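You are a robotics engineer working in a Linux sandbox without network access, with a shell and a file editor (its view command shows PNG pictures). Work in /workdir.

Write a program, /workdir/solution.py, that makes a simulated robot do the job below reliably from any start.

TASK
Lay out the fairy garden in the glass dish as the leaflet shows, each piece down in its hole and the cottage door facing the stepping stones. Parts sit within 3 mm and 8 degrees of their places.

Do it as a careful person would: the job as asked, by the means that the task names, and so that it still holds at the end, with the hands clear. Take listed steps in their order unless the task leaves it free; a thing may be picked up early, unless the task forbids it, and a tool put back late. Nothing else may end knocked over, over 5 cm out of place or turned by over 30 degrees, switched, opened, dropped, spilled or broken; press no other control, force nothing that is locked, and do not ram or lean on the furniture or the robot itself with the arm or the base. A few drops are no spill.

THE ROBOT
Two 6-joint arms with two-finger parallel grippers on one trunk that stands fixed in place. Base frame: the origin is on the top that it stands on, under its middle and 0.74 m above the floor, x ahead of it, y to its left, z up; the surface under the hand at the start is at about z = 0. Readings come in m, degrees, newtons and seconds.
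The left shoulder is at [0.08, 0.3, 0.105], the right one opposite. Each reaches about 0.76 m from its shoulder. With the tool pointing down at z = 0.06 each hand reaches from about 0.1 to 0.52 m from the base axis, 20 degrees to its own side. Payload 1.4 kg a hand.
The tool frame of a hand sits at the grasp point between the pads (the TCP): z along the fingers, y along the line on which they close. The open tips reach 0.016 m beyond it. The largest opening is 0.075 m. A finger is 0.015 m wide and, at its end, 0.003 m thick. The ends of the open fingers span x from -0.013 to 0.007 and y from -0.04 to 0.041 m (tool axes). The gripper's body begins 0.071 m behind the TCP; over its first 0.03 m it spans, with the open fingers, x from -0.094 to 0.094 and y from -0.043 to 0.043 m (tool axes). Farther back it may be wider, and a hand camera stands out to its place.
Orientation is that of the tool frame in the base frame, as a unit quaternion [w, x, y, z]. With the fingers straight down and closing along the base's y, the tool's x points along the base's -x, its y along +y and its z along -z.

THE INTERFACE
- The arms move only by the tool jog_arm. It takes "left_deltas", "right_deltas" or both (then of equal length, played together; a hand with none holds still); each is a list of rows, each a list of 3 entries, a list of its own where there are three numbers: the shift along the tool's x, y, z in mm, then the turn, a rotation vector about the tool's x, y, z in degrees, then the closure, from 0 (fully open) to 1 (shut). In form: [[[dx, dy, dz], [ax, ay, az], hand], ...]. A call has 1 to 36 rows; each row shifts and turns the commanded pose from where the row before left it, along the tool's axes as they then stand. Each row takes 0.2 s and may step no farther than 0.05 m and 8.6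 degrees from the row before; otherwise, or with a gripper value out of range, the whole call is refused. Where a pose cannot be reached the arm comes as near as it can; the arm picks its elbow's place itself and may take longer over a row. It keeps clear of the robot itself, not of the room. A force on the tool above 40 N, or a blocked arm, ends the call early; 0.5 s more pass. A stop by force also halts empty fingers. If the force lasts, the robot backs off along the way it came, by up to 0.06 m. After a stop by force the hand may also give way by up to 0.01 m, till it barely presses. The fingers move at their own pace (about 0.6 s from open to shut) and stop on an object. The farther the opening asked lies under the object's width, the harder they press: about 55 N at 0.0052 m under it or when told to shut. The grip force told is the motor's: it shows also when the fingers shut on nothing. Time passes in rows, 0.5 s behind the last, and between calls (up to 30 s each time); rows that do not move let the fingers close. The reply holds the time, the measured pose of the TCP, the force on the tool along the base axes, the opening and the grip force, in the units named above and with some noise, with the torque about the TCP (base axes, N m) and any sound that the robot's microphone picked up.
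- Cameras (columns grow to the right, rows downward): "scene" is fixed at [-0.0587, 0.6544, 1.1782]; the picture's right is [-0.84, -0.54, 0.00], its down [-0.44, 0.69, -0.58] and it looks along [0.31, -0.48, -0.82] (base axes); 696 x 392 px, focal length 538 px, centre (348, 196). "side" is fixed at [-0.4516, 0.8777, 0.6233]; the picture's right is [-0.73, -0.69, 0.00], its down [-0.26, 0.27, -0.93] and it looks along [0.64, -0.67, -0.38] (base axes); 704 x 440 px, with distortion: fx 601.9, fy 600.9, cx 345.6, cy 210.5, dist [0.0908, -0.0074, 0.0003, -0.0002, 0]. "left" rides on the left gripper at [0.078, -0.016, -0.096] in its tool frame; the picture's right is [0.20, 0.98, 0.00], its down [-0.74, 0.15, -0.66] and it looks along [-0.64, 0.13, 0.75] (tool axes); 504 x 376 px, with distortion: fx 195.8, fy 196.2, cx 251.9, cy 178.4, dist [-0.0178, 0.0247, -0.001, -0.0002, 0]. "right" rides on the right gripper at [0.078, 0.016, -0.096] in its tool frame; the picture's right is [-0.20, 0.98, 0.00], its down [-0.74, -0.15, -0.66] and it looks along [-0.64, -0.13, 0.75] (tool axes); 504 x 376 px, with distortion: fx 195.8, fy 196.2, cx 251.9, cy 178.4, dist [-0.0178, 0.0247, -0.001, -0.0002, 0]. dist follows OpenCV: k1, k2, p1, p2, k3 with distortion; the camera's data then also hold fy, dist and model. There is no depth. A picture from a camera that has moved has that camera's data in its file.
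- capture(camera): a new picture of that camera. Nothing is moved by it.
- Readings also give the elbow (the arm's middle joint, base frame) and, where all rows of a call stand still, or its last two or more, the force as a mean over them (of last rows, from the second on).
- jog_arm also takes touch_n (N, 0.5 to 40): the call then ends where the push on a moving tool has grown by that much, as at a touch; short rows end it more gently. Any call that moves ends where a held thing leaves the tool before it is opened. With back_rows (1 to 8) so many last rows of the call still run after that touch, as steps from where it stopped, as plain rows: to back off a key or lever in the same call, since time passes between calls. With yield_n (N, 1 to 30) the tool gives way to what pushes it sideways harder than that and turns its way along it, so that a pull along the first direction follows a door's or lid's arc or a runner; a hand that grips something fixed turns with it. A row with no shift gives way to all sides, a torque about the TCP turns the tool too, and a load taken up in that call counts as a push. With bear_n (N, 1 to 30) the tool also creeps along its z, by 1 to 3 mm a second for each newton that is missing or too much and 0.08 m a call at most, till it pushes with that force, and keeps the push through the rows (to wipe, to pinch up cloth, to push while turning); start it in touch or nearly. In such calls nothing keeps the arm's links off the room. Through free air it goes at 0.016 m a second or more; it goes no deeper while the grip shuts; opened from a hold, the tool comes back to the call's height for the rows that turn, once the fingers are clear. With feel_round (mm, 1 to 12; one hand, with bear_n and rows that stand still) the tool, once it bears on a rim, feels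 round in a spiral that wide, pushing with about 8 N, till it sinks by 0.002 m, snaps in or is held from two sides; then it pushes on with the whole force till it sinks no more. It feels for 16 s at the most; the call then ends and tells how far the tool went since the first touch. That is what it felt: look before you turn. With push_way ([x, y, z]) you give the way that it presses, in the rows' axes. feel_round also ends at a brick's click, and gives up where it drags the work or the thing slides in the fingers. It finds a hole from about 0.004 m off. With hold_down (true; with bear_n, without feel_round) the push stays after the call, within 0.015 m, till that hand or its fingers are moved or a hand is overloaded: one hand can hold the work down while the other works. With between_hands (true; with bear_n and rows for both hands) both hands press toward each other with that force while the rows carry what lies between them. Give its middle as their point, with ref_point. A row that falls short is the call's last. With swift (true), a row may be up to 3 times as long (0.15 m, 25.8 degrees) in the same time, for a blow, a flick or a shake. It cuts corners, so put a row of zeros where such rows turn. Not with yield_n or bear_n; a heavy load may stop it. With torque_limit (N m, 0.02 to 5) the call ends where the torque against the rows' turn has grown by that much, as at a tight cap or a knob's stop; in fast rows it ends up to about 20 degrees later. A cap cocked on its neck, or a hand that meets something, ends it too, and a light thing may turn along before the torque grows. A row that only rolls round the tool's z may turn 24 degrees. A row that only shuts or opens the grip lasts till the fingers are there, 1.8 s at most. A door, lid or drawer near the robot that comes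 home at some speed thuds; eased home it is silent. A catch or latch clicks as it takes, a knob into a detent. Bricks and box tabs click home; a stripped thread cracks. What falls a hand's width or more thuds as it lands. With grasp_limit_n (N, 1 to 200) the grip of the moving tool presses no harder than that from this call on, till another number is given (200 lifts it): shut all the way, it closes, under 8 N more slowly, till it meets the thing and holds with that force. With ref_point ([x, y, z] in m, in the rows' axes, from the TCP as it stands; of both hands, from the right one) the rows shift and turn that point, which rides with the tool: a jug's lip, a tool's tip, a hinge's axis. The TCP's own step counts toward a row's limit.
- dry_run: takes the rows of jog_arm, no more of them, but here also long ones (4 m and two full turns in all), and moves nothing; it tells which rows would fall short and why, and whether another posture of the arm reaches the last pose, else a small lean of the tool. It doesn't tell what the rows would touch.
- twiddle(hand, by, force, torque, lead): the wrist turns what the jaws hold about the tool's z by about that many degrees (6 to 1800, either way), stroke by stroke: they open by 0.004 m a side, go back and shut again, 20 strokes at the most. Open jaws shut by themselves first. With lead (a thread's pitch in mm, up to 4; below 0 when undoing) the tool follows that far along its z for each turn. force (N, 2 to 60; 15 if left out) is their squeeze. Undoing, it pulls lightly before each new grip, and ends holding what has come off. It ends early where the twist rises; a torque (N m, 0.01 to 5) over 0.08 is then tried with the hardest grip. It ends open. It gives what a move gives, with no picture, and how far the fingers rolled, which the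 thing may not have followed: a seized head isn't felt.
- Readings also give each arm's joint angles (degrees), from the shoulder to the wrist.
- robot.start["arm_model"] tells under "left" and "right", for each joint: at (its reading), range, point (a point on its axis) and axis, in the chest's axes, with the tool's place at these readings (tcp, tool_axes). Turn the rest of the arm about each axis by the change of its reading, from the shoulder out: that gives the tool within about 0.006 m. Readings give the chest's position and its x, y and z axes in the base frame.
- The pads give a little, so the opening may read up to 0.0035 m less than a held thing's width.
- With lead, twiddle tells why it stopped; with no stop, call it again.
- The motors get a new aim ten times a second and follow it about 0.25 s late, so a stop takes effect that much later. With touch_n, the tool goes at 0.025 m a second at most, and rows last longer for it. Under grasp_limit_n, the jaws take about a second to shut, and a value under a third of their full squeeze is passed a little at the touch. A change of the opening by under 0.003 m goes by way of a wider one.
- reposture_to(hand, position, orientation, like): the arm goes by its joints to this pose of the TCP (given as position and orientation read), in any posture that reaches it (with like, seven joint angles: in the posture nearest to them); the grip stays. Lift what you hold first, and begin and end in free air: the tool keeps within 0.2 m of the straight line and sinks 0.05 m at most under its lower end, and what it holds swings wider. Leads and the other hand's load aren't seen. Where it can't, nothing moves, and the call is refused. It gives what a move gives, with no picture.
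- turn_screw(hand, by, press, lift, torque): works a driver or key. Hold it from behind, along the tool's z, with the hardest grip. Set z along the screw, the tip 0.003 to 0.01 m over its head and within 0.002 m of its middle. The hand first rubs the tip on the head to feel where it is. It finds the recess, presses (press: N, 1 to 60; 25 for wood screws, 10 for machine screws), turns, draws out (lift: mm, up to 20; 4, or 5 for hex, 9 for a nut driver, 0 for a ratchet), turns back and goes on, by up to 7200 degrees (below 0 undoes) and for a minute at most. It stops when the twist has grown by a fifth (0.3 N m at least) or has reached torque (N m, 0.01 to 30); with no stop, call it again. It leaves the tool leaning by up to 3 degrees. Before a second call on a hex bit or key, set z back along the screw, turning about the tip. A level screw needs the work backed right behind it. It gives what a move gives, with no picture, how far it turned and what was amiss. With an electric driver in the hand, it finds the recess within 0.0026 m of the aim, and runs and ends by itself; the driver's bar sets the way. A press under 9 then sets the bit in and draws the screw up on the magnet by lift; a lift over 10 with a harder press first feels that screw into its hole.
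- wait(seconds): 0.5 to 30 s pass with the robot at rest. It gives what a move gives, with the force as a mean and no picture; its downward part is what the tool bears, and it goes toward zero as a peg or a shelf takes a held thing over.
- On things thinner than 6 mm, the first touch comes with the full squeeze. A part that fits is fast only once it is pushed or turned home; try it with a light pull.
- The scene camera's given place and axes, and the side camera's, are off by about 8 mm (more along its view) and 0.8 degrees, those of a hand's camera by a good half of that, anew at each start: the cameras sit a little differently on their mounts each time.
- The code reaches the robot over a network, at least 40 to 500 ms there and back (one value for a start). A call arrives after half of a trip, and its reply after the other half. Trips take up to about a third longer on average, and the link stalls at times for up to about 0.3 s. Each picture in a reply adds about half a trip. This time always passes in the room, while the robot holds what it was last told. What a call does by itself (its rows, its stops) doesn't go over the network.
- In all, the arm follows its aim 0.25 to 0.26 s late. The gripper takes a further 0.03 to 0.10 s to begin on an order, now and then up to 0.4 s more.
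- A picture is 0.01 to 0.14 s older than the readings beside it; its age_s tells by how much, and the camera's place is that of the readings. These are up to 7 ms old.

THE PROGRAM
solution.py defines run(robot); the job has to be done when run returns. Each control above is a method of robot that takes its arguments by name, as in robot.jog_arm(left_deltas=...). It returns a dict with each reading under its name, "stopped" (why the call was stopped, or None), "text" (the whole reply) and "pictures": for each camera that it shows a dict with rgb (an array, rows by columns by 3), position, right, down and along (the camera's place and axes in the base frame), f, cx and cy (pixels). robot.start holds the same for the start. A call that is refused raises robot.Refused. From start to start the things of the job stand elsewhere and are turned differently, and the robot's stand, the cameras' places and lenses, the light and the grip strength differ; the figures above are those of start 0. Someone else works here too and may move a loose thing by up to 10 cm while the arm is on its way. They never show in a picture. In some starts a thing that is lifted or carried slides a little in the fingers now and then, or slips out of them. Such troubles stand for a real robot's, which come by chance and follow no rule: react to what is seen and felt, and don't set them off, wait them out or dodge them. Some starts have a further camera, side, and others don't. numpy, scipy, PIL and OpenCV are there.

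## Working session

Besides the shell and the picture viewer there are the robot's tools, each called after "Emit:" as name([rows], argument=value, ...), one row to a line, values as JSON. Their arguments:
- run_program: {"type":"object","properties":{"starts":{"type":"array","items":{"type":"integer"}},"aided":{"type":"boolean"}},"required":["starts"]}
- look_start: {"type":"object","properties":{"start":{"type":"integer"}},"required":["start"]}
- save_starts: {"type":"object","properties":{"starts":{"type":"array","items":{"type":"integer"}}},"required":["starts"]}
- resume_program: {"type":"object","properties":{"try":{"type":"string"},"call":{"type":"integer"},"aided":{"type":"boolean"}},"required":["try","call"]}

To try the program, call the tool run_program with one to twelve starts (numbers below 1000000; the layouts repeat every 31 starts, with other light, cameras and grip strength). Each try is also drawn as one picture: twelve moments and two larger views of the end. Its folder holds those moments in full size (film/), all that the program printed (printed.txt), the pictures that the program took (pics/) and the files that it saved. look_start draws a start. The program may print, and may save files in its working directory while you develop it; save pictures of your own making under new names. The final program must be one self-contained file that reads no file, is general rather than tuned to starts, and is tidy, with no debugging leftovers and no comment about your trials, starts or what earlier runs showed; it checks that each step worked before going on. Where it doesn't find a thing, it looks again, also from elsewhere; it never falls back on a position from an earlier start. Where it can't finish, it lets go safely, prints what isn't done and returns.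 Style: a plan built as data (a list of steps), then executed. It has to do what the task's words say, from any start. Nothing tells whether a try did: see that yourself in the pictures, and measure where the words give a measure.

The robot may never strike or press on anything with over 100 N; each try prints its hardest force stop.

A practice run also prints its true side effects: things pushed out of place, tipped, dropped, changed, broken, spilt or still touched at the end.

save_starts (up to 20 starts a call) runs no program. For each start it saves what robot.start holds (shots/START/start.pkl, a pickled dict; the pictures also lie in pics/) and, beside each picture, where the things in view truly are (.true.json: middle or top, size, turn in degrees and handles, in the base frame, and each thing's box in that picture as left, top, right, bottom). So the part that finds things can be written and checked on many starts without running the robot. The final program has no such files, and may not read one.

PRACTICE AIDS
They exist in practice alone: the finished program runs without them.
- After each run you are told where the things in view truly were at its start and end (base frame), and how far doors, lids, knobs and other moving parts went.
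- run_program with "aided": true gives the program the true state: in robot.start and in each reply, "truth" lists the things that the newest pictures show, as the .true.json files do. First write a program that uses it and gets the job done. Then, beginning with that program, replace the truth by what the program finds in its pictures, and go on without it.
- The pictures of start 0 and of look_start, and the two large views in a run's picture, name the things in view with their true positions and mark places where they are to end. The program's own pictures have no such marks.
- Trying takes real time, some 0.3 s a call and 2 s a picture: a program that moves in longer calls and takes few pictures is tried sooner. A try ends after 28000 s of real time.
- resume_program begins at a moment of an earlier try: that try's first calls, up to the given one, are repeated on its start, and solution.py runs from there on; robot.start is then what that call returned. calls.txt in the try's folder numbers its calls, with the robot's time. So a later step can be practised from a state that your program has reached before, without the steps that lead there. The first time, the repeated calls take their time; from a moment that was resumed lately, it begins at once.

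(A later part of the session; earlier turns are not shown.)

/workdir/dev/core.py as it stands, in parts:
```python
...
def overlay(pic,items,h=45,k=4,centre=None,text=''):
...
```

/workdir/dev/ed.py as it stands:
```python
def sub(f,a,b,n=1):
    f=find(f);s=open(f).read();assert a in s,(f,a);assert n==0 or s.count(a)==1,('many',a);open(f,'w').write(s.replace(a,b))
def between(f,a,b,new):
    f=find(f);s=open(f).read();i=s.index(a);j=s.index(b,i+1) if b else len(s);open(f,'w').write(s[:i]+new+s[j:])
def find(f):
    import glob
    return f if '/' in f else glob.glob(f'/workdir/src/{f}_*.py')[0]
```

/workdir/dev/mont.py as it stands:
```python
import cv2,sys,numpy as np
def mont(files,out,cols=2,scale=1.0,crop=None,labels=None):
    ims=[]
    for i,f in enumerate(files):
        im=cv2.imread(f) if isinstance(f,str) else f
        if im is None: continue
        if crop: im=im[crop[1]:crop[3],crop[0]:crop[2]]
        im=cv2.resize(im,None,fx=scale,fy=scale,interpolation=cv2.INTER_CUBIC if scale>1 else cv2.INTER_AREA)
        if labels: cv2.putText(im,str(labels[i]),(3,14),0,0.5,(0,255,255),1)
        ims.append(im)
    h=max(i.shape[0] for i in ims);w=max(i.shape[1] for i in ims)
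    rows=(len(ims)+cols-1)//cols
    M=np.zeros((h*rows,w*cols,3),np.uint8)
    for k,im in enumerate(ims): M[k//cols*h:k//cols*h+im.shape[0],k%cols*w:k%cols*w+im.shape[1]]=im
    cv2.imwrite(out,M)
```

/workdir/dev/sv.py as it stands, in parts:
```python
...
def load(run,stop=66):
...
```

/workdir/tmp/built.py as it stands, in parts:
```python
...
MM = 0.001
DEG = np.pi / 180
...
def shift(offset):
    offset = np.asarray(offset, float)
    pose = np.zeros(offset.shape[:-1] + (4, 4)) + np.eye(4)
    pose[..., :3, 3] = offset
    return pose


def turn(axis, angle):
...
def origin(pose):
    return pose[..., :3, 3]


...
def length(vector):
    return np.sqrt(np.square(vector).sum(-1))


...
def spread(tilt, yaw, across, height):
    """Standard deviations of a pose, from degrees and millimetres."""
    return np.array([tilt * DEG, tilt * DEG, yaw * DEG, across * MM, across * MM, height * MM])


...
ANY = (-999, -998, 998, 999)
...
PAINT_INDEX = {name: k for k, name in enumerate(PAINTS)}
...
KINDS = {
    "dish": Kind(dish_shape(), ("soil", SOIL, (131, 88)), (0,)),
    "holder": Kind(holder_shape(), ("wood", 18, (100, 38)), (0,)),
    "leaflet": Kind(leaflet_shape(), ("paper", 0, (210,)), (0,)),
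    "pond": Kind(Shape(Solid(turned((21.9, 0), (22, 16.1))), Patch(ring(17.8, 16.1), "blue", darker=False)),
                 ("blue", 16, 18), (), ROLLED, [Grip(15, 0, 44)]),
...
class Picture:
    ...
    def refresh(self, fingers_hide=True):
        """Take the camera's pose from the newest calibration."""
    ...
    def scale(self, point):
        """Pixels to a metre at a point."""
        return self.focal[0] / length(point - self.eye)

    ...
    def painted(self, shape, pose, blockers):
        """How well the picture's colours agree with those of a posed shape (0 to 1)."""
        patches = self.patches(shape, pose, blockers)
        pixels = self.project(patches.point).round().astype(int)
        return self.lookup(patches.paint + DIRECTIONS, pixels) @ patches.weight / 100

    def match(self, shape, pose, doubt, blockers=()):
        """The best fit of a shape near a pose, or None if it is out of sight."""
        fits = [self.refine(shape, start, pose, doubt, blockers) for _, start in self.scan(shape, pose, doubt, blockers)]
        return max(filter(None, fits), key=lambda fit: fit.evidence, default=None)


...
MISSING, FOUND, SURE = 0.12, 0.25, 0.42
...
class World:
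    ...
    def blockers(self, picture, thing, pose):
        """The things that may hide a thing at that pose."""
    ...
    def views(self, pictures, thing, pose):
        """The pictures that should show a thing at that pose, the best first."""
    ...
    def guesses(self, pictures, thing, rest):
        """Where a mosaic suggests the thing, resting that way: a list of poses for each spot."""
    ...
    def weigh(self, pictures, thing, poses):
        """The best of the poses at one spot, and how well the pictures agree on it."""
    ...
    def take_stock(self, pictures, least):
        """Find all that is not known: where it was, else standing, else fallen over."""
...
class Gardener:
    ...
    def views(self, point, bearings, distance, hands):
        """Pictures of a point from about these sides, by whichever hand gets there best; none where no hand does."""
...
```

View /workdir/tmp/v.png

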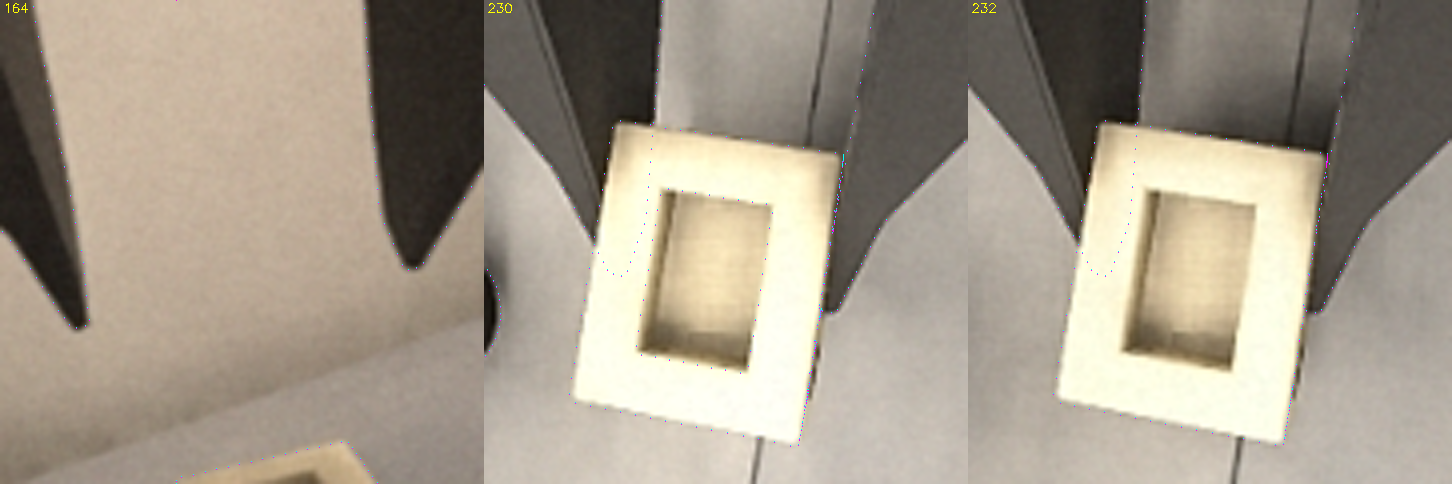

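```bash
cd /workdir; cat src/p3*.py
```

```text
# ----------------------------------------------------------------------------- pictures

DIRECTIONS = 8
Outline = namedtuple("Outline", "point pixel normal weight side")
Patches = namedtuple("Patches", "point weight paint")
Fit = namedtuple("Fit", "score evidence pose information pull shown")


class Picture:
    """One picture, with the means to compare a posed shape with it."""

    def __init__(self, data, camera, joints=None, fingers=None):
        self.rgb = np.ascontiguousarray(data["rgb"], np.uint8)
        self.size = np.array(self.rgb.shape[1::-1])
        self.focal = np.array([data["f"], data.get("fy", data["f"])])
        self.middle = np.array([data["cx"], data["cy"]])
        self.distortion = np.array(data.get("dist", np.zeros(5)), float)
        self.camera, self.joints, self.fingers = camera, joints, fingers
        self.refresh()

    def refresh(self, fingers_hide=True):
        """Take the camera's pose from the newest calibration."""
        self.blockers = [(ROBOT_STANDS, np.eye(4))]
        if self.joints is not None:
            self.camera.parent.assume(self.joints)
            self.blockers += [(self.fingers, self.camera.parent.pose)] if fingers_hide else []
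        self.pose = self.camera.pose
        self.eye = origin(self.pose)

    def project(self, points):
        local = (points - self.eye) @ self.pose[:3, :3]
        depth = np.maximum(local[..., Z], 1e-4)
        x, y = np.clip(local[..., X] / depth, -2, 2), np.clip(local[..., Y] / depth, -2, 2)
        k1, k2, p1, p2, k3 = self.distortion
        r = x * x + y * y
        gain = 1 + r * (k1 + r * (k2 + r * k3))
        bent = [x * gain + 2 * p1 * x * y + p2 * (r + 2 * x * x), y * gain + p1 * (r + 2 * y * y) + 2 * p2 * x * y]
        return self.middle + self.focal * np.stack(bent, -1)

    def scale(self, point):
        """Pixels to a metre at a point."""
        return self.focal[0] / length(point - self.eye)

    def sees(self, points, blockers=()):
        pixels = self.project(points)
        seen = ((pixels > 3) & (pixels < self.size - 4)).all(-1)
        for shape, pose in [*self.blockers, *blockers]:
            if not seen.any():
                break
            local = apply(inverse(pose), np.vstack([self.eye, points]))
            eye, local = local[0], local[1:]
            rays = unit(local - eye)
            for solid in shape.solids:
                towards = solid.centre - eye
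                close = seen & (towards @ towards - (rays @ towards) ** 2 < solid.radius ** 2)
                if close.any():
                    seen[close] = ~solid.hides(eye, local[close])
        return seen

    @staticmethod
    def sample(image, pixels):
        pixels = pixels.astype(np.float32)
        if pixels.ndim == 2:
            return cv2.remap(image, pixels[None], None, cv2.INTER_LINEAR)[0]
        return cv2.remap(image, pixels, None, cv2.INTER_LINEAR)

    @cached_property
    def clear(self):
        """1 where the robot is not in the way."""
        mask = np.ones(self.rgb.shape[:2], np.uint8)
        for shape, pose in self.blockers:
            for solid in shape.solids:
                corners = apply(pose, solid.corners)
                ahead = corners[(corners - self.eye) @ self.pose[:3, Z] > 5 * MM]
                if len(ahead):
                    cv2.fillConvexPoly(mask, cv2.convexHull(self.project(ahead).astype(np.int32)), 0)
        return cv2.erode(mask, np.ones((5, 5)))

    @cached_property
    def white(self):
        """The colour of the grey table in this picture."""
        table = grid(np.arange(0, 0.6, 0.01), np.arange(-0.7, 0.8, 0.01), [0])
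        table = table[self.sees(table)]
        sources = [self.sample(self.rgb, self.project(table))] if len(table) else []
        for colours in sources + [self.rgb[::4, ::4].reshape(-1, 3)]:
            high, low = colours.max(1).astype(float), colours.min(1)
            grey = colours[(high > 80) & (low > 0.76 * high) & (high < 250)]
            if len(grey) > 150:
                blueness = grey[:, 2] / grey[:, 0]
                return np.median(grey[blueness >= np.median(blueness)], 0).astype(np.float32)
        return np.full(3, 150, np.float32)

    def paint_maps(self):
        """For each paint, how well each pixel agrees with it (0 to 100)."""
        hue, saturation, value = cv2.split(cv2.cvtColor(self.rgb / self.white, cv2.COLOR_RGB2HSV))
        hue[hue > 300] -= 360
        green = np.ascontiguousarray(self.rgb[..., 1])
        contrast = green / (cv2.medianBlur(green, 61) + np.float32(1))
        maps = []
        for bands in PAINTS.values():
            agreement = np.float32(1)
            for channel, (a, b, c, d) in zip((hue, saturation, value, contrast), bands):
                agreement = np.minimum(agreement, np.minimum((channel - a) / (b - a), (d - channel) / (d - c)))
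            maps.append((100 * np.maximum(agreement, 0)).astype(np.int8))
        return maps

    def paint(self, name):
        return self.responses[DIRECTIONS + PAINT_INDEX[name]].view(np.uint8)

    @cached_property
    def gradients(self):
        """The slopes of each colour along the rows and the columns, in 32nds of a level a pixel."""
        smooth = cv2.GaussianBlur(self.rgb.astype(np.float32), (0, 0), 0.6)
        return [cv2.Scharr(smooth, cv2.CV_32F, *order).astype(np.int16) for order in ((1, 0), (0, 1))]

    @cached_property
    def responses(self):
        """Maps (-100 to 100) of edges in each direction, followed by those of the paints."""
        gx, gy = (cv2.GaussianBlur(gradient / np.float32(32), (0, 0), 0.7) for gradient in self.gradients)
        xx, yy, xy = (np.einsum("ijk,ijk->ij", a, b) for a, b in ((gx, gx), (gy, gy), (gx, gy)))
        gain = 100 / (xx + yy + 30)
        angles = np.arange(DIRECTIONS, dtype=np.float32) * 2 * np.pi / DIRECTIONS
        maps = [((xx - yy) * np.cos(angle) + 2 * xy * np.sin(angle)) * gain for angle in angles]
        maps = np.concatenate([np.array(maps, np.int8), self.paint_maps()])
        maps[:, [0, -1]] = maps[:, :, [0, -1]] = 0
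        return maps

    def outline(self, shape, pose, blockers):
        """The edges of a shape that show, and their share of those that face the camera."""
        edges = shape.edges
        view = apply(inverse(pose), self.eye[None]) - edges.point
        first, second = (view * edges.face).sum(1) > 0, (view * edges.other_face).sum(1) > 0
        edges = subset(edges, np.where(edges.sharp, first | second, first ^ second))
        points = apply(pose, edges.point)
        pixels = self.project(points)
        along = (self.project(points + 0.1 * edges.along @ pose[:3, :3].T) - pixels) * 10
        outline = Outline(points, pixels, unit(along[:, ::-1] * (-1, 1)), length(along) * edges.trust, edges.side)
        seen = self.sees(points, [(shape, pose), *blockers])
        return subset(outline, seen), edges.trust[seen].sum() / max(edges.trust.sum(), 1e-9)

    def patches(self, shape, pose, blockers):
        """The painted spots of a shape that show; small marks count for more than their area."""
        spots = shape.spots
        area = spots.area * (unit(apply(inverse(pose), self.eye[None]) - spots.point) * spots.face).sum(1)
        patches = subset(Patches(apply(pose, spots.point), area, spots.paint), area > 0.2 * spots.area)
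        patches = subset(patches, self.sees(patches.point, [(shape, pose), *blockers]))
        weight = patches.weight / np.sqrt(np.bincount(patches.paint, patches.weight)[patches.paint])
        return patches._replace(weight=weight / max(weight.sum(), 1e-9))

    def lookup(self, channels, pixels):
        columns = np.clip(pixels[..., 0], 0, self.size[0] - 1)
        rows = np.clip(pixels[..., 1], 0, self.size[1] - 1)
        return self.responses.ravel().take((channels * self.size[1] + rows) * self.size[0] + columns)

    def nearest_edges(self, outline, reach):
        """How far along each normal the picture's edge lies, and how clear it is (0 to 1)."""
        steps = np.arange(-reach - 0.5, reach + 0.51, 0.5)
        probes = outline.pixel[:, None] + steps[:, None] * outline.normal[:, None]
        gx, gy = (cv2.remap(image, probes.astype(np.float32), None, cv2.INTER_CUBIC) / 32 for image in self.gradients)
        across = gx * outline.normal[:, None, :1] + gy * outline.normal[:, None, 1:]
        strength = length(across) * (across.sum(-1) * outline.side[:, None] >= 0)
        clarity = (strength ** 2 / ((gx * gx + gy * gy).sum(-1) + 12)) ** 2
        before, here, after = strength[:, :-2], strength[:, 1:-1], strength[:, 2:]
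        clarity = clarity[:, 1:-1] * ((here >= before) & (here > after))
        best = (clarity * np.sqrt(here) / (1 + 2 * (steps[1:-1] / reach) ** 2)).argmax(1)
        before, here, after, clarity = (v[np.arange(len(best)), best] for v in (before, here, after, clarity))
        between = np.clip(0.25 * (before - after) / np.minimum(before - 2 * here + after, -1e-6), -0.5, 0.5)
        return steps[best + 1] + between, clarity

    def scan(self, shape, pose, doubt, blockers):
        """Coarse search round a pose, as wide as its covariance: (merit, pose) pairs, best first."""
        outline, patches = self.outline(shape, pose, blockers)[0], self.patches(shape, pose, blockers)
        if len(outline.point) < 6 or len(patches.point) < 2:
            return []
        outline = subset(outline, np.searchsorted(np.cumsum(outline.weight), np.arange(0.5, 70) / 70 * outline.weight.sum()))
        patches = subset(patches, np.searchsorted(np.cumsum(patches.weight), np.arange(0.5, 35) / 35))
        direction = np.arctan2(outline.normal[:, 1], outline.normal[:, 0]) * DIRECTIONS / np.pi
        channels = np.r_[direction.round().astype(int) % DIRECTIONS, patches.paint + DIRECTIONS].astype(np.int32)
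        points = apply(inverse(pose), np.vstack([outline.point, patches.point]))
        values, vectors = np.linalg.eigh(doubt)
        root = vectors * np.sqrt(np.maximum(values, 0))

        # Split the doubt into what slides the shape across the picture and what deforms it.
        pixels = self.project(apply(pose, points))
        motion = (self.project(apply(nudged(pose, 0.01 * root.T), points)) - pixels) / 0.01
        slide = motion.mean(1)
        unslide = np.linalg.solve(slide.T @ slide + 0.3 * np.eye(2), slide.T)
        draws = np.random.default_rng(0).normal(size=(60, 6))
        draws -= draws @ slide @ unslide
        deformation = np.sqrt(np.square(np.tensordot(draws, motion, 1)).sum(-1).mean())
        draws = np.vstack([np.zeros(6), draws[:int(8 * deformation ** 2)]])
        reach = np.minimum(3 * length(slide.T) + 1, 70)
        stride = 1 if reach.max() < 7 else 2 if reach.max() < 30 else 3
        slides = grid(*(np.arange(-(r // stride), r // stride + 1) * stride for r in reach)).astype(np.int32)
        cost = np.square(slides @ unslide).sum(1)
        slides, cost = slides[cost < 12], cost[cost < 12]
        found = []
        for draw, pixels in zip(draws, self.project(apply(nudged(pose, draws @ root.T), points))):
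            merit = self.lookup(channels, pixels.round().astype(np.int32) + slides[:, None]).mean(1) / 100 - 0.004 * cost
            best = merit.argmax()
            found.append((merit[best], root @ (draw + slides[best] @ unslide)))
        found.sort(key=lambda pair: -pair[0])
        return [(merit, nudged(pose, step)) for merit, step in found[:3]]

    def refine(self, shape, start, pose, doubt, blockers, reaches=(4, 3, 2, 2, 1.5)):
        """Pull a shape from `start` onto the picture's edges, with (pose, doubt) as the prior."""
        step = change(pose, start)
        for reach in reaches:
            current = nudged(pose, step)
            outline, shown = self.outline(shape, current, blockers)
            if len(outline.point) < 6:
                return None
            offset, clarity = self.nearest_edges(outline, reach)
            moved = self.project(outline.point + 1e-5 * np.eye(3)[:, None]) - outline.pixel
            slope = (moved * outline.normal).sum(-1).T / 1e-5
            jacobian = np.c_[np.cross(outline.point - origin(current), slope), slope]
            target = offset + jacobian @ step
            for _ in range(3):
                weight = 2 * outline.weight * clarity / (1 + (offset / (0.3 * reach)) ** 2) ** 1.5
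                information, pull = (jacobian.T * weight) @ jacobian, (jacobian.T * weight) @ target
                step = doubt @ np.linalg.solve(np.eye(6) + information @ doubt, pull)
                offset = target - jacobian @ step
        current = nudged(pose, step)
        edges = np.average(clarity * np.exp(-0.5 * (offset / 0.7) ** 2), weights=outline.weight + 1e-9)
        score = edges * self.painted(shape, current, blockers)
        extent = (outline.weight / self.scale(outline.point)).sum() / shape.radius
        return Fit(score, score * extent ** 0.75, current, information, pull, shown)

    def painted(self, shape, pose, blockers):
        """How well the picture's colours agree with those of a posed shape (0 to 1)."""
        patches = self.patches(shape, pose, blockers)
        pixels = self.project(patches.point).round().astype(int)
        return self.lookup(patches.paint + DIRECTIONS, pixels) @ patches.weight / 100

    def match(self, shape, pose, doubt, blockers=()):
        """The best fit of a shape near a pose, or None if it is out of sight."""
        fits = [self.refine(shape, start, pose, doubt, blockers) for _, start in self.scan(shape, pose, doubt, blockers)]
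        return max(filter(None, fits), key=lambda fit: fit.evidence, default=None)
```

```bash
cd /workdir; cat src/p2_*.py; sed -n 75,110p src/p2b_kit.py
```

```text
# ------------------------------------------------------------------------------- shapes
# Sizes are in millimetres. A model's origin is the middle of its foot.

# Paint: trapezoids of hue (degrees), saturation, brightness (the table's is 1) and, where
# given, brightness against the surroundings.
ANY = (-999, -998, 998, 999)
PAINTS = {
    "red": ((-18, -8, 11, 14.5), (0.25, 0.42, 2, 3), (0.1, 0.2, 8, 9)),
    "terracotta": ((10, 14, 22, 26), (0.28, 0.42, 2, 3), (0.12, 0.22, 8, 9)),
    "yellow": ((35, 39.5, 58, 66), (0.33, 0.48, 2, 3), (0.2, 0.38, 8, 9)),
    "green": ((54, 64, 125, 145), (0.15, 0.3, 2, 3), (0.04, 0.1, 8, 9)),
    "blue": ((180, 192, 235, 250), (0.12, 0.28, 2, 3), (0.12, 0.22, 8, 9)),
    "wood": ((24, 29, 39, 48), (0.24, 0.33, 0.6, 0.72), (0.45, 0.7, 8, 9)),
    "soil": ((12, 20, 33, 40), (0.13, 0.21, 0.42, 0.52), (0.2, 0.32, 0.98, 1.2)),
    "cream": ((28, 35, 62, 75), (0.06, 0.13, 0.33, 0.42), (0.2, 0.4, 8, 9)),
    "dark": (ANY, (-2, -1, 0.45, 0.6), (-2, -1, 0.45, 0.62)),
    "pale": (ANY, (-2, -1, 0.28, 0.42), (0.15, 0.33, 8, 9)),
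    "light": (ANY, (-2, -1, 0.2, 0.3), (0.6, 0.8, 8, 9), (1.02, 1.14, 8, 9)),
    "paper": (ANY, (-2, -1, 0.18, 0.26), (1.1, 1.25, 8, 9)),
}
PAINT_INDEX = {name: k for k, name in enumerate(PAINTS)}

# Samples along edges and over faces. An edge with a `side` of 1 is dark on its left.
Edges = namedtuple("Edges", "point along face other_face sharp side trust")
Spots = namedtuple("Spots", "point face area paint")


def ring(radius, z, x=0.0, y=0.0, count=32):
    angle = np.arange(count) * 2 * np.pi / count
    return np.c_[x + radius * np.cos(angle), y + radius * np.sin(angle), np.full(count, z)]


def rectangle(half_x, half_y, z, x=0.0, y=0.0):
    return np.array([(x + i * half_x, y + j * half_y, z) for i, j in ((1, 1), (-1, 1), (-1, -1), (1, -1))])


def turned(*profile):
    """A body of revolution through (radius, height) pairs."""
    return np.vstack([ring(radius, z, count=32 if len(profile) < 4 else 20) for radius, z in profile])


def box(half_x, half_y, bottom, top, x=0.0, y=0.0):
    return np.vstack([rectangle(half_x, half_y, z, x, y) for z in (bottom, top)])


def joined(parts):
    return type(parts[0])(*map(np.concatenate, zip(*parts)))


def subset(samples, keep):
    return type(samples)(*(field[keep] for field in samples))


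def sample_edge(start, end, face, other_face, step, side, trust):
    count = int(np.ceil(length(end - start) / step))
    points = start + np.outer((np.arange(count) + 0.5) / count, end - start)
    sharp = face is other_face or face @ other_face < 0.8
    fields = ((end - start) / count, face, other_face, sharp, side, trust)
    return Edges(points, *(np.repeat([field], count, 0) for field in fields))


def sample_faces(triangles, faces, step, paint):
    areas = length(np.cross(triangles[:, 1] - triangles[:, 0], triangles[:, 2] - triangles[:, 0])) / 2
    count = int(np.clip(areas.sum() / (2 * step) ** 2, 8, 120))
    random = np.random.default_rng(0)
    which = np.searchsorted(np.cumsum(areas), (np.arange(count) + 0.5) / count * areas.sum())
    points = np.einsum("nk,nkd->nd", random.dirichlet((2, 2, 2), count), triangles[which])
    return Spots(points, faces[which], np.full(count, areas.sum() / count), np.full(count, PAINT_INDEX[paint]))


class Solid:
    """A convex body. `trust` says how well its edges show in pictures."""

    def __init__(self, points, paint=None, trust=1.0):
        self.hull = ConvexHull(np.asarray(points, float) * MM)
        self.corners = self.hull.points[self.hull.vertices]
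        self.planes = np.unique(self.hull.equations.round(7), axis=0)
        self.centre = (self.corners.min(0) + self.corners.max(0)) / 2
        self.radius = length(self.corners - self.centre).max()
        self.paint, self.trust = paint, trust

    def edges(self, step):
        faces = self.hull.equations[:, :3]
        for i, (corners, neighbours) in enumerate(zip(self.hull.simplices, self.hull.neighbors)):
            for k, j in enumerate(neighbours):
                if j > i and faces[i] @ faces[j] < 0.9999:
                    start, end = self.hull.points[np.delete(corners, k)]
                    yield sample_edge(start, end, faces[i], faces[j], step, 0, self.trust)

    def spots(self, step):
        return sample_faces(self.hull.points[self.hull.simplices], self.hull.equations[:, :3], step, self.paint)

    def hides(self, eye, points):
        """Which of the points lie behind or inside the body, as seen from the eye."""
        normals, offsets = self.planes[:, :3], self.planes[:, 3] + 0.15 * MM
        at_eye = normals @ eye + offsets
        rate = (points - eye) @ normals.T
        crossing = -at_eye / np.where(abs(rate) < 1e-12, 1e-12, rate)
        enters = np.where(rate < 0, crossing, 0).max(1)
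        leaves = np.where(rate >= 0, crossing, 1).min(1)
        return enters < np.minimum(leaves, 1)


class Patch:
    """A flat mark or a hole's mouth; its corners run anticlockwise as seen from outside."""

    def __init__(self, points, paint=None, trust=1.0, darker=True):
        self.corners = np.asarray(points, float) * MM
        self.face = unit(np.cross(self.corners[1] - self.corners[0], self.corners[2] - self.corners[1]))
        self.paint, self.trust, self.darker = paint, trust, darker

    def edges(self, step):
        for start, end in zip(self.corners, np.roll(self.corners, -1, 0)):
            yield sample_edge(start, end, self.face, self.face, step, int(self.darker), self.trust)

    def spots(self, step):
        fan = np.stack([self.corners, np.roll(self.corners, -1, 0), 0 * self.corners + self.corners.mean(0)], 1)
        return sample_faces(fan, np.tile(self.face, (len(fan), 1)), step, self.paint)


class Stroke:
    """An open line that shows from one side."""

    paint, trust = None, 1.0

    def __init__(self, points, face):
        self.corners, self.face = np.asarray(points, float) * MM, np.asarray(face, float)

    def edges(self, step):
        for start, end in itertools.pairwise(self.corners):
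            yield sample_edge(start, end, self.face, self.face, step, 0, self.trust)


class Shape:
    """What a thing looks like and what room it takes. A `rough` one has edges that stray from the model's."""

    def __init__(self, *parts, step=2.5, rough=1.0):
        self.solids = [part for part in parts if isinstance(part, Solid)]
        self.edges = joined([edge for part in parts if part.trust for edge in part.edges(step * MM)])
        self.spots = joined([part.spots(step * MM) for part in parts if part.paint])
        corners = np.vstack([solid.corners for solid in self.solids])
        self.corners = corners[ConvexHull(corners).vertices]
        self.centre = (corners.min(0) + corners.max(0)) / 2
        self.radius = length(corners - self.centre).max()
        self.rough = rough + (self.radius / 0.16) ** 6


# Cross sections of a finger: z, front x, back x, and inner and outer y from the pad.
FINGER = np.array([(16, 5.5, -7.5, -0.2, 2.7), (-10.5, 5.4, -31.1, 1.2, 7.5),
                   (-42, 5.5, -59.1, 2.8, 20.5), (-66, 5.5, -80, 4, 25)])


@lru_cache
def fingers_shape(opening):
    """The gripper as its own camera sees it."""
    parts = [Solid(box(45, 50, -120, -64, x=-40), trust=0)]
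    for side in (1, -1):
        cuts = np.array([[(x, side * (y + opening / 2), z) for x in (front, back) for y in (inner, outer)]
                         for z, front, back, inner, outer in FINGER])
        parts += [Solid(np.vstack(pair), "dark", trust=0) for pair in itertools.pairwise(cuts)]
        parts.append(Stroke([cuts[2, 2], cuts[0, 2], cuts[0, 0], *cuts[:3, 1]], (1, 0, 0)))
    return Shape(*parts)


# The arms' bases and the mast's foot, which hide what stands behind them.
ROBOT_STANDS = Shape(*(Solid(turned((radius, 0), (radius, height)) + (x, y, 0), "dark")
                       for x, y, radius, height in ((60, 300, 35, 120), (60, -300, 35, 120), (0, 0, 48, 45), (0, 0, 38, 90))),
                     step=20)
    sheet = [(0, 210, 0), (0, -210, 0), (134, -210, 264), (134, 210, 264)]
    stand = Solid(sheet + [(193, 210, 0), (193, -210, 0)], trust=0)
    return Shape(stand, Patch(sheet, "paper", darker=False), step=12)


# A way to pinch a piece: the height on it, the turn of the jaws' line from its y, the width there,
# what this grip costs more than the best one, and how far the hand may be pitched about the jaws' line.
Grip = namedtuple("Grip", "height angle width cost pitches", defaults=(0, (-140, 140)))
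TOADSTOOL_GRIPS = (Grip(34, 0, 24), Grip(18, 0, 10, 10, (-120, -85)))

# mark: the paint that gives a thing away, and the height and radius of that patch of paint.
# yaws: the turns about its upright that leave it the same; none for a round thing.
# tips: the ways it can have fallen over, as turns about x and y.
Kind = namedtuple("Kind", "shape mark yaws tips grips", defaults=((), ()))
ROLLED = ((0, 90),)
LEANING = ((0, 30), (0, 55), (0, 77))
KINDS = {
    "dish": Kind(dish_shape(), ("soil", SOIL, (131, 88)), (0,)),
    "holder": Kind(holder_shape(), ("wood", 18, (100, 38)), (0,)),
    "leaflet": Kind(leaflet_shape(), ("paper", 0, (210,)), (0,)),
    "pond": Kind(Shape(Solid(turned((21.9, 0), (22, 16.1))), Patch(ring(17.8, 16.1), "blue", darker=False)),
                 ("blue", 16, 18), (), ROLLED, [Grip(15, 0, 44)]),
    "roof": Kind(roof_shape(), ("red", 20, 24), (0, 180), ((32, 0), (126, 0), (0, 90)),
                 [Grip(18, 90, 52), Grip(9, 0, 45, 15)]),
    "fern": Kind(plant_shape("fern"), ("green", 52, 17), (), ROLLED, [Grip(25, 0, 36)]),
    "moss": Kind(plant_shape("moss"), ("green", 28, 18), (), ROLLED, [Grip(19, 0, 36), Grip(23, 0, 36, 10)]),
    "red toadstool": Kind(toadstool_shape("red"), ("red", 37, 12), (), LEANING, TOADSTOOL_GRIPS),
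    "yellow toadstool": Kind(toadstool_shape("yellow"), ("yellow", 37, 12), (), LEANING, TOADSTOOL_GRIPS),
    "cottage": Kind(cottage_shape(), ("cream", 38, 22), (0,), ((90, 0), (-90, 0), (0, 90), (0, -90)),
                    [Grip(30, 0, 36), Grip(30, 90, 44)]),
    "chimney": Kind(Shape(Solid(turned((7.1, 0), (7.1, 19.7)), "terracotta"), Patch(ring(3.4, 19.7, count=16))),
                    ("terracotta", 13, 8), (), ROLLED, [Grip(14, 0, 14)]),
    "stone": Kind(Shape(Solid(turned((11.9, 0), (11.95, 15)), "pale")), ("light", 15, 12), (), ROLLED,
                  [Grip(14.5, 0, 24)]),
    "fence": Kind(fence_shape(), ("light", 24, 20), (0, 180), ((90, 0),), [Grip(26, 90, 52), Grip(28, 0, 4, 10)]),
}
```

```bash
cd /workdir/dev; cat sv.py; echo ------; cat sv2.py; echo ------; cat core.py; echo -----; cat rp.py; ls ../runs/*/tape.pkl | wc -l; ls -d ../runs/04[0-9]* ../runs/050* | xargs -n1 basename | tr '\n' ' '
```

```text
from core import *
from rec import tape
NAMES=['pond','stone','stone','cottage','roof','chimney','yellow toadstool','red toadstool','red toadstool','fern','fern','moss','fence','fence']
TN={'pond':'toy pond','stone':'stepping stone','cottage':'toy cottage','roof':'cottage roof','chimney':'chimney pot','fern':'button fern','moss':'moss plug','fence':'picket fence','dish':'planting dish','holder':'ornament holder','leaflet':'fairy garden leaflet'}
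def load(run,stop=66):
    W=World(NAMES);B=W.belief;T={h:Tool(B,h) for h in SHOULDER};C={h:Frame(B,T[h],mount(h),spread(.3,.3,4,4)) for h in T};P=[];tr=[]
    for i,(n,k,r) in enumerate(tape(run)):
        if i>stop: break
        tr+=r.get('truth',[])
        if n=='capture':
            h=k['camera'];p=r['pictures'][h]
            P.append(Picture(p,C[h],joint_angles(shift(-SHOULDER[h])@camT(p)@inverse(mount(h))),fingers_shape(75)) if h in T else Picture(p,Frame(B,None,camT(p),spread(.5,.5,7,7))))
    for h in T:
        for p in [p for p in P if p.camera is C[h]][:3]:
            p.refresh();A,S=B.relation(T[h],C[h]);f=p.match(p.fingers,T[h].pose,S);B.correct(A,*tempered(f,p,p.fingers))
    return W,P,tr
if __name__=='__main__':
  for run in sys.argv[1:]:
    t=time.time();W,P,tr=load(run);W.take_stock(P,FOUND);W.map_clutter(P);o=[]
    for th in W.things:
        c=[u for u in tr if u['name']==TN.get(th.name,th.name)]
        if not th.known: o.append(th.name+' LOST')
        elif c: u=min(c,key=lambda u:length(th.centre-u['centre']));o.append(f"{th.name[:5]} {((th.centre-u['centre'])*1000).round().astype(int)}"+(f" y{(np.arctan2(th.pose[1,0],th.pose[0,0])/DEG-u['yaw']+90)%360-90:.0f}" if th.kind.yaws else '')+(f" t{th.tilt/DEG:.0f}/{u['tilt']}" if u['tilt'] or th.tilt>.1 else ''))
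    print(run,round(time.time()-t),'s',' | '.join(o))
------
from sv import *
ims=[]
for run in sys.argv[2:]:
    t=time.time();W,P,tr=load(run,66 if run>'027' else 58);W.take_stock(P,FOUND);W.map_clutter(P);o=[]
    for th in W.things:
        c=[u for u in tr if u['name']==TN.get(th.name,th.name)]
        if not th.known: o.append(th.name+' LOST')
        elif c and th.name!='leaflet':
            u=min(c,key=lambda u:length(th.centre-u['centre']))
            if length(th.centre-u['centre'])>.015 or abs(th.tilt/DEG-u['tilt'])>12: o.append(f"{th.name} {((th.centre-u['centre'])*1000).round()} t{th.tilt/DEG:.0f}/{u['tilt']}")
    print(run,round(time.time()-t),'s',o)
    tot=0;ws=1e-6
    for p in P:
        pts=(TABLE+.022*UP).astype(np.float32);px=p.project(pts);w=(p.sample(p.clear,px)*(p.scale(pts)/600)**10*(p.eye[2]/length(pts-p.eye))**6)[...,None];tot=tot+w*p.sample(p.rgb,px);ws=ws+w
    im=cv2.resize((tot/ws).astype(np.uint8)[:170,:170,::-1],None,fx=2,fy=2);m=cv2.resize(W.clutter[:170,:170].astype(np.uint8),None,fx=2,fy=2,interpolation=0)
    im[m>cv2.erode(m,None)]=(255,0,255);ims.append(im[::-1,::-1].copy());print('  clutter elsewhere',W.clutter[:,170:].sum())
    for th in W.things: th.kind=None
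    pickle.dump(W,open(f'/workdir/tmp/W_{run}.pkl','wb'))
cv2.imwrite(f'/workdir/tmp/{sys.argv[1]}.png',np.hstack(ims))
------
import sys,pickle,time;sys.path.insert(0,'/workdir/dev')
log=lambda *a:None
import glob
for f in [g.split('/')[-1][:-3] for g in sorted(glob.glob('/workdir/src/p*.py'))]: exec(compile(open(f'/workdir/src/{f}.py').read(),f'/workdir/src/{f}.py','exec'))
from mont import mont
np.set_printoptions(precision=2,suppress=True,linewidth=170)
def camT(p):
    u,_,v=np.linalg.svd(np.array([p['right'],p['down'],p['along']]).T);T=shift(p['position']);T[:3,:3]=u@v;return T
def mount(h):
    R=np.array([[0.2022,-0.73864,-0.64306],[0.97934,0.15254,0.13272],[0,-0.65661,0.75423]]);T=shift([.0781,-.016,-.0967]);u,_,v=np.linalg.svd(R);T[:3,:3]=u@v
    return T if h=='left' else np.diag([1,-1,1,1.])@T@np.diag([-1,1,1,1.])
def overlay(pic,items,h=45,k=4,centre=None,text=''):
    c=pic.project(apply(items[0][1],items[0][0].centre[None]) if centre is None else centre[None])[0].round()
    im=cv2.resize(cv2.getRectSubPix(pic.rgb,(2*h+1,2*h+1),tuple(c))[...,::-1],None,fx=k,fy=k,interpolation=cv2.INTER_CUBIC)
    for it in items:
        for u in pic.outline(it[0],it[1],it[2] if len(it)>2 else [])[0].pixel:
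            v=((u-c+h+.5)*k).astype(int)
            if (v>=0).all() and (v<len(im)).all(): im[v[1],v[0]]=(255,255,0);im[v[1]-1,v[0]]=(255,0,255)
    if pic.joints is not None: im=im[::-1,::-1].copy()
    cv2.putText(im,text,(3,12),0,.42,(0,255,255),1);return im
-----
import sys;sys.path.insert(0,'/workdir/dev')
from rec import tape
def run(robot):
    import cv2
    for i,(n,k,r) in enumerate(tape('033_start59')):
        if i>232: break
        if i>225 and n=='jog_arm':
            rows=k['right_deltas']
            for part in ([rows] if i not in(231,) else [[[[0,0,0],[0,0,0],c]] for c in (.24,.16,.08,0)]):
                q=robot.jog_arm(right_deltas=part);t=robot.capture(camera='right')['truth']
                print(i,q['right_position'],q['right_gripper_width'],[(u['centre'],u['tilt']) for u in t if 'red' in u['name']])
            if i in(230,231): robot.capture(camera='scene')
141
040_start146 040_start186 040_start188 040_start189 040_start190 040_start193 040_start194 040_start195 040_start196 040_start197 040_start198 040_start201 041_start193 042_start193 043_start193 044_start193 045_start193 045_start218 045_start233 045_start235 045_start237 045_start238 045_start240 045_start241 045_start242 045_start244 045_start246 045_start247 046_start1023 046_start1024 046_start1025 046_start1026 046_start1027 046_start1028 046_start1029 046_start1030 046_start1031 046_start1032 046_start1033 046_start1034 050_start1028 050_start1029 050_start1033 050_start316 050_start322 050_start323 050_start324 050_start327 050_start329 050_start332 050_start336 050_start338 
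```

```bash
cd /workdir; for f in runs/03[0-9]*/out.txt runs/04*/out.txt runs/050*/out.txt; do l=$(grep -m1 "find cottage" $f | cut -c1-70); [ -n "$l" ] && echo "$l $(basename $(dirname $f))"; done | sed 's/.*find cottage //' | sort | awk '{print $1,$3,$4,$NF}' | awk 'NR<=14 || /^\[\]/'; grep -n "def look" -A26 src/p6*.py; grep -n "def see_fingers" -A16 src/p6*.py
```

```text
[(0.3, 191, -229, 040_start197
[(0.45, 232, -358, 040_start194
[(0.47, 146, 125, 045_start241
[(0.49, 278, 378, 045_start218
[(0.49, 240, -326, 033_start44
[(0.51, 150, 67, 033_start37
[(0.52, 167, -223, 040_start198
[(0.56, 147, 66, 036_start99
[(0.57, 556, -148, 033_start53
[(0.58, 448, 149, 039_start138
[(0.59, 154, 61, 050_start316
[(0.59, 241, -451, 045_start237
[(0.59, 199, -25, 033_start54
[(0.59, 200, -24, 035_start54
[]   036_start115
[]   050_start332
146:    def look(self):
147-        """A picture, placed by the same readings that steer the hand; the camera's own data have other errors."""
148-        data = self.robot.capture(camera=self.side)["pictures"][self.side]
149-        return Picture(data, self.camera, self.joints, fingers_shape(round(self.width / MM)))
150-
151-    def see_fingers(self, picture):
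152-        """Learn from the fingers' outline how the camera sits on the hand."""
153-        picture.refresh(fingers_hide=False)
154-        jacobian, doubt = self.world.belief.relation(self.tool, self.camera)
155-        fit = picture.match(picture.fingers, self.tool.pose, doubt)
156-        if fit and fit.score > 0.45:
157-            self.world.belief.correct(jacobian, *tempered(fit, picture, picture.fingers))
158-
159-    # --- commands
160-
161-    def path(self, waypoints):
162-        """The joints at the aim and after each of the rows that lead through the waypoints."""
163-        path = [self.aim]
164-        for goal in np.clip(waypoints, JOINT_LOW + 0.3 * DEG, JOINT_HIGH - 0.3 * DEG):
165-            for count in itertools.count(1):
166-                joints = np.linspace(path[-1], goal, count + 1)
167-                poses = link_poses(joints)[-1]
168-                if near(poses[:-1], poses[1:], self.ROW_SHIFT, self.ROW_TURN).all():
169-                    break
170-            for start, end in itertools.pairwise(joints):
171-                path += list(np.linspace(start, end, 2 + int(abs(stretch(end) - stretch(start)) / self.ROW_STRETCH))[1:])
172-        return np.array(path)
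151:    def see_fingers(self, picture):
152-        """Learn from the fingers' outline how the camera sits on the hand."""
153-        picture.refresh(fingers_hide=False)
154-        jacobian, doubt = self.world.belief.relation(self.tool, self.camera)
155-        fit = picture.match(picture.fingers, self.tool.pose, doubt)
156-        if fit and fit.score > 0.45:
157-            self.world.belief.correct(jacobian, *tempered(fit, picture, picture.fingers))
158-
159-    # --- commands
160-
161-    def path(self, waypoints):
162-        """The joints at the aim and after each of the rows that lead through the waypoints."""
163-        path = [self.aim]
164-        for goal in np.clip(waypoints, JOINT_LOW + 0.3 * DEG, JOINT_HIGH - 0.3 * DEG):
165-            for count in itertools.count(1):
166-                joints = np.linspace(path[-1], goal, count + 1)
167-                poses = link_poses(joints)[-1]
```

```bash
cd /workdir/dev; cat > cot.py <<'E'
# the cottage in the first survey
from sv import *
import core,os
def prep(run):
    f=f'/workdir/tmp/cot_{run}.pkl'
    W,P,tr=load(run)
    W.things.remove(c:=[t for t in W.pieces if t.name=='cottage'][0]);W.take_stock(P,FOUND);W.things.append(c)
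    return W,P,c,[u for u in tr if u['name']=='toy cottage'][0]
if __name__=='__main__':
    rows=[]
    for run in sys.argv[2:]:
        t=time.time();W,P,c,u=prep(run)
        for p in P:p.refresh()
        pose=shift([*u['centre'][:2],0])@turn(Z,u['yaw']*DEG);o=[]
        for v in W.views(P,c,pose)[:4]:
            f=v.match(c.shape,pose,np.diag(spread(1,3,6,2)**2),W.blockers(v,c,pose))
            h=int(v.scale(origin(pose))*.045)
            im=overlay(v,[(c.shape,f.pose)],h=h,k=3,text=f"{f.score:.2f} p{v.painted(c.shape,f.pose,[]):.2f}");o.append(cv2.resize(im,(190,190)))
        o+=[o[0]*0]*(4-len(o));rows.append(np.hstack(o));print(run,time.time()-t)
    cv2.imwrite(f'/workdir/tmp/{sys.argv[1]}.png',np.vstack(rows))
E
(python cot.py a 050_start332 036_start115 040_start197 & python cot.py b 040_start194 045_start241 045_start218; wait); python -c "
import cv2,numpy as np
cv2.imwrite('/workdir/tmp/v.png',np.hstack([cv2.imread('/workdir/tmp/%s.png'%k) for k in 'ab']))"
```

```text
050_start332 49.216156005859375
036_start115 47.65197825431824
040_start197 51.64757537841797
040_start194 43.30239415168762
045_start241 57.89815378189087
045_start218 49.02007532119751
```

View /workdir/tmp/v.png

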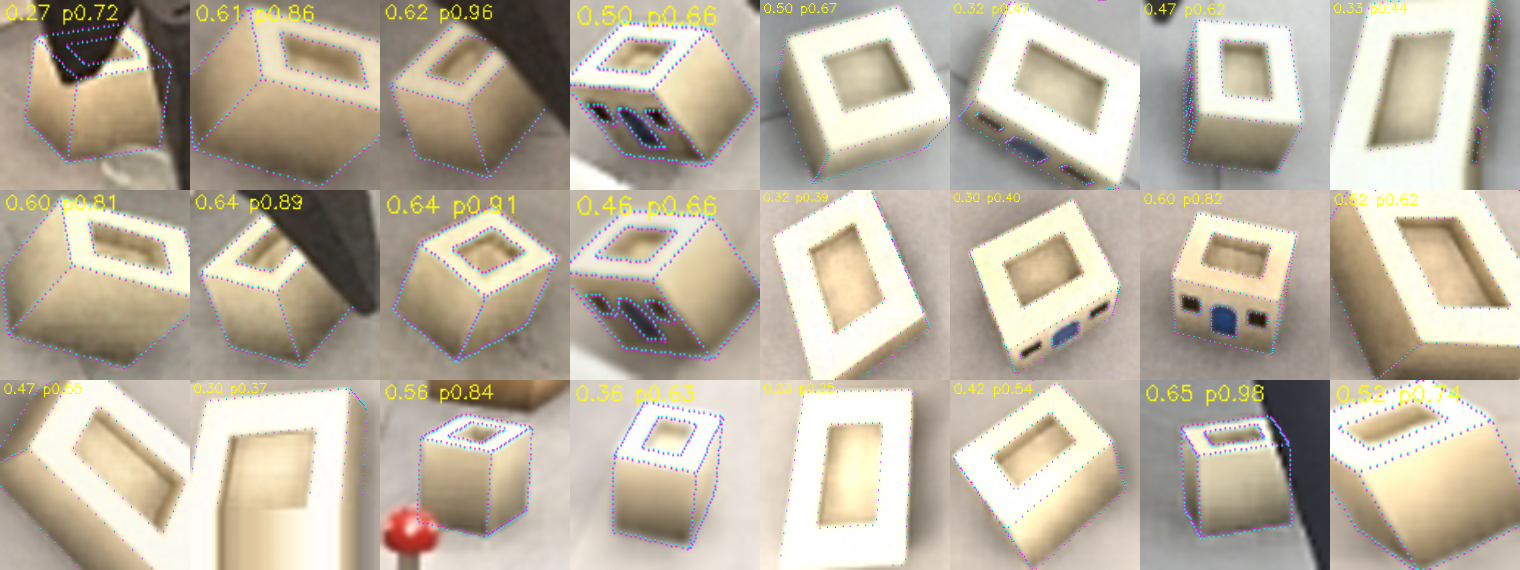

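```bash
cd /workdir/dev; cp -r ../src ../tmp/src_050; cat > _e.py <<'E'
from cot import *
for run in sys.argv[1:]:
    W,P,c,u=prep(run)
    for p in P:
        for k in ('responses','gradients'): p.__dict__.pop(k,None)
    pickle.dump((W,P,c,u),open(f'/workdir/tmp/cot_{run}.pkl','wb'))
E
(python _e.py 050_start332 036_start115 040_start197 033_start53 039_start138 050_start1029 & python _e.py 040_start194 045_start241 045_start218 040_start198 045_start237 050_start323; wait); ls -la ../tmp/cot_*|wc -l
```

```text
12
```

```bash
cd /workdir/dev; cat > _e.py <<'E'
from ed import *
sub('p3','''            maps.append((100 * np.maximum(agreement, 0)).astype(np.int8))
        return maps
''','''            maps.append((100 * np.maximum(agreement, 0)).astype(np.int8))
        cream, glare = maps[PAINT_INDEX["cream"]], maps[PAINT_INDEX["glare"]]
        np.maximum(cream, glare // 5 * 4, out=cream)  # in full light, cream burns out to white
        return maps
''')
sub('p2','''    "dark": (ANY,''','''    "glare": (ANY, (-2, -1, 0.18, 0.26), (1.15, 1.3, 8, 9)),
    "dark": (ANY,''')
E
python _e.py; cat > _t.py <<'E'
from cot import *
import core
for run in sys.argv[1:]:
    W,P,c,u=pickle.load(open(f'/workdir/tmp/cot_{run}.pkl','rb'));o=[]
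    for p in P:p.refresh()
    for h in (38,28,22):
        c.kind=KINDS['cottage']._replace(mark=('cream',h,22))
        g=W.guesses(P,c,np.eye(4));d=[length(origin(p[0])[:2]-u['centre'][:2])/MM for p in g]
        v=[W.weigh(P,c,p) for p in g];k=np.argmin(d)
        o.append(f"h{h}: rank {k}/{len(g)} d {d[k]:.0f} s {v[k].score:.2f} y {(np.arctan2(v[k].pose[1,0],v[k].pose[0,0])/DEG-u['yaw']+90)%360-90:.0f} other {max([w.score for i,w in enumerate(v) if i!=k],default=0):.2f}")
    print(run,' | '.join(o),flush=True)
E
(python _t.py 050_start332 036_start115 040_start197 033_start53 039_start138 050_start1029 & python _t.py 040_start194 045_start241 045_start218 040_start198 045_start237 050_start323; wait)
```

```text
050_start332 h38: rank 1/5 d 9 s 0.60 y 1 other 0.41 | h28: rank 0/5 d 27 s 0.58 y -1 other 0.00 | h22: rank 0/5 d 18 s 0.59 y -0 other 0.00
036_start115 h38: rank 2/5 d 17 s 0.62 y 1 other 0.00 | h28: rank 1/5 d 17 s 0.62 y 1 other 0.19 | h22: rank 0/5 d 13 s 0.62 y 0 other 0.16
040_start194 h38: rank 0/5 d 2 s 0.66 y -0 other 0.10 | h28: rank 0/5 d 2 s 0.66 y -0 other 0.11 | h22: rank 0/5 d 2 s 0.66 y -0 other 0.14
040_start197 h38: rank 0/5 d 8 s 0.67 y -0 other 0.09 | h28: rank 0/5 d 11 s 0.60 y -0 other 0.12 | h22: rank 0/5 d 11 s 0.60 y -0 other 0.07
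033_start53 h38: rank 0/5 d 13 s 0.56 y 0 other 0.00 | h28: rank 0/5 d 18 s 0.60 y 1 other 0.08 | h22: rank 0/5 d 21 s 0.59 y 1 other 0.09
045_start241 h38: rank 0/5 d 4 s 0.68 y -0 other 0.20 | h28: rank 0/5 d 4 s 0.68 y -0 other 0.20 | h22: rank 0/5 d 8 s 0.68 y -0 other 0.20
039_start138 h38: rank 0/5 d 5 s 0.60 y -0 other 0.12 | h28: rank 0/5 d 5 s 0.65 y 180 other 0.11 | h22: rank 0/5 d 6 s 0.60 y -0 other 0.00
050_start1029 h38: rank 0/5 d 10 s 0.74 y -1 other 0.10 | h28: rank 0/5 d 10 s 0.74 y -1 other 0.11 | h22: rank 0/5 d 13 s 0.74 y -1 other 0.14
045_start218 h38: rank 0/5 d 5 s 0.65 y -1 other 0.10 | h28: rank 0/5 d 5 s 0.65 y -1 other 0.17 | h22: rank 0/5 d 6 s 0.65 y -1 other 0.20
040_start198 h38: rank 0/5 d 6 s 0.63 y 180 other 0.11 | h28: rank 0/5 d 9 s 0.63 y 180 other 0.12 | h22: rank 0/5 d 9 s 0.63 y 180 other 0.00
045_start237 h38: rank 0/5 d 2 s 0.65 y 0 other 0.12 | h28: rank 0/5 d 2 s 0.65 y 0 other 0.15 | h22: rank 0/5 d 4 s 0.65 y 0 other 0.17
050_start323 h38: rank 0/5 d 8 s 0.76 y 180 other 0.12 | h28: rank 0/5 d 4 s 0.76 y 180 other 0.11 | h22: rank 0/5 d 4 s 0.76 y 180 other 0.15
```

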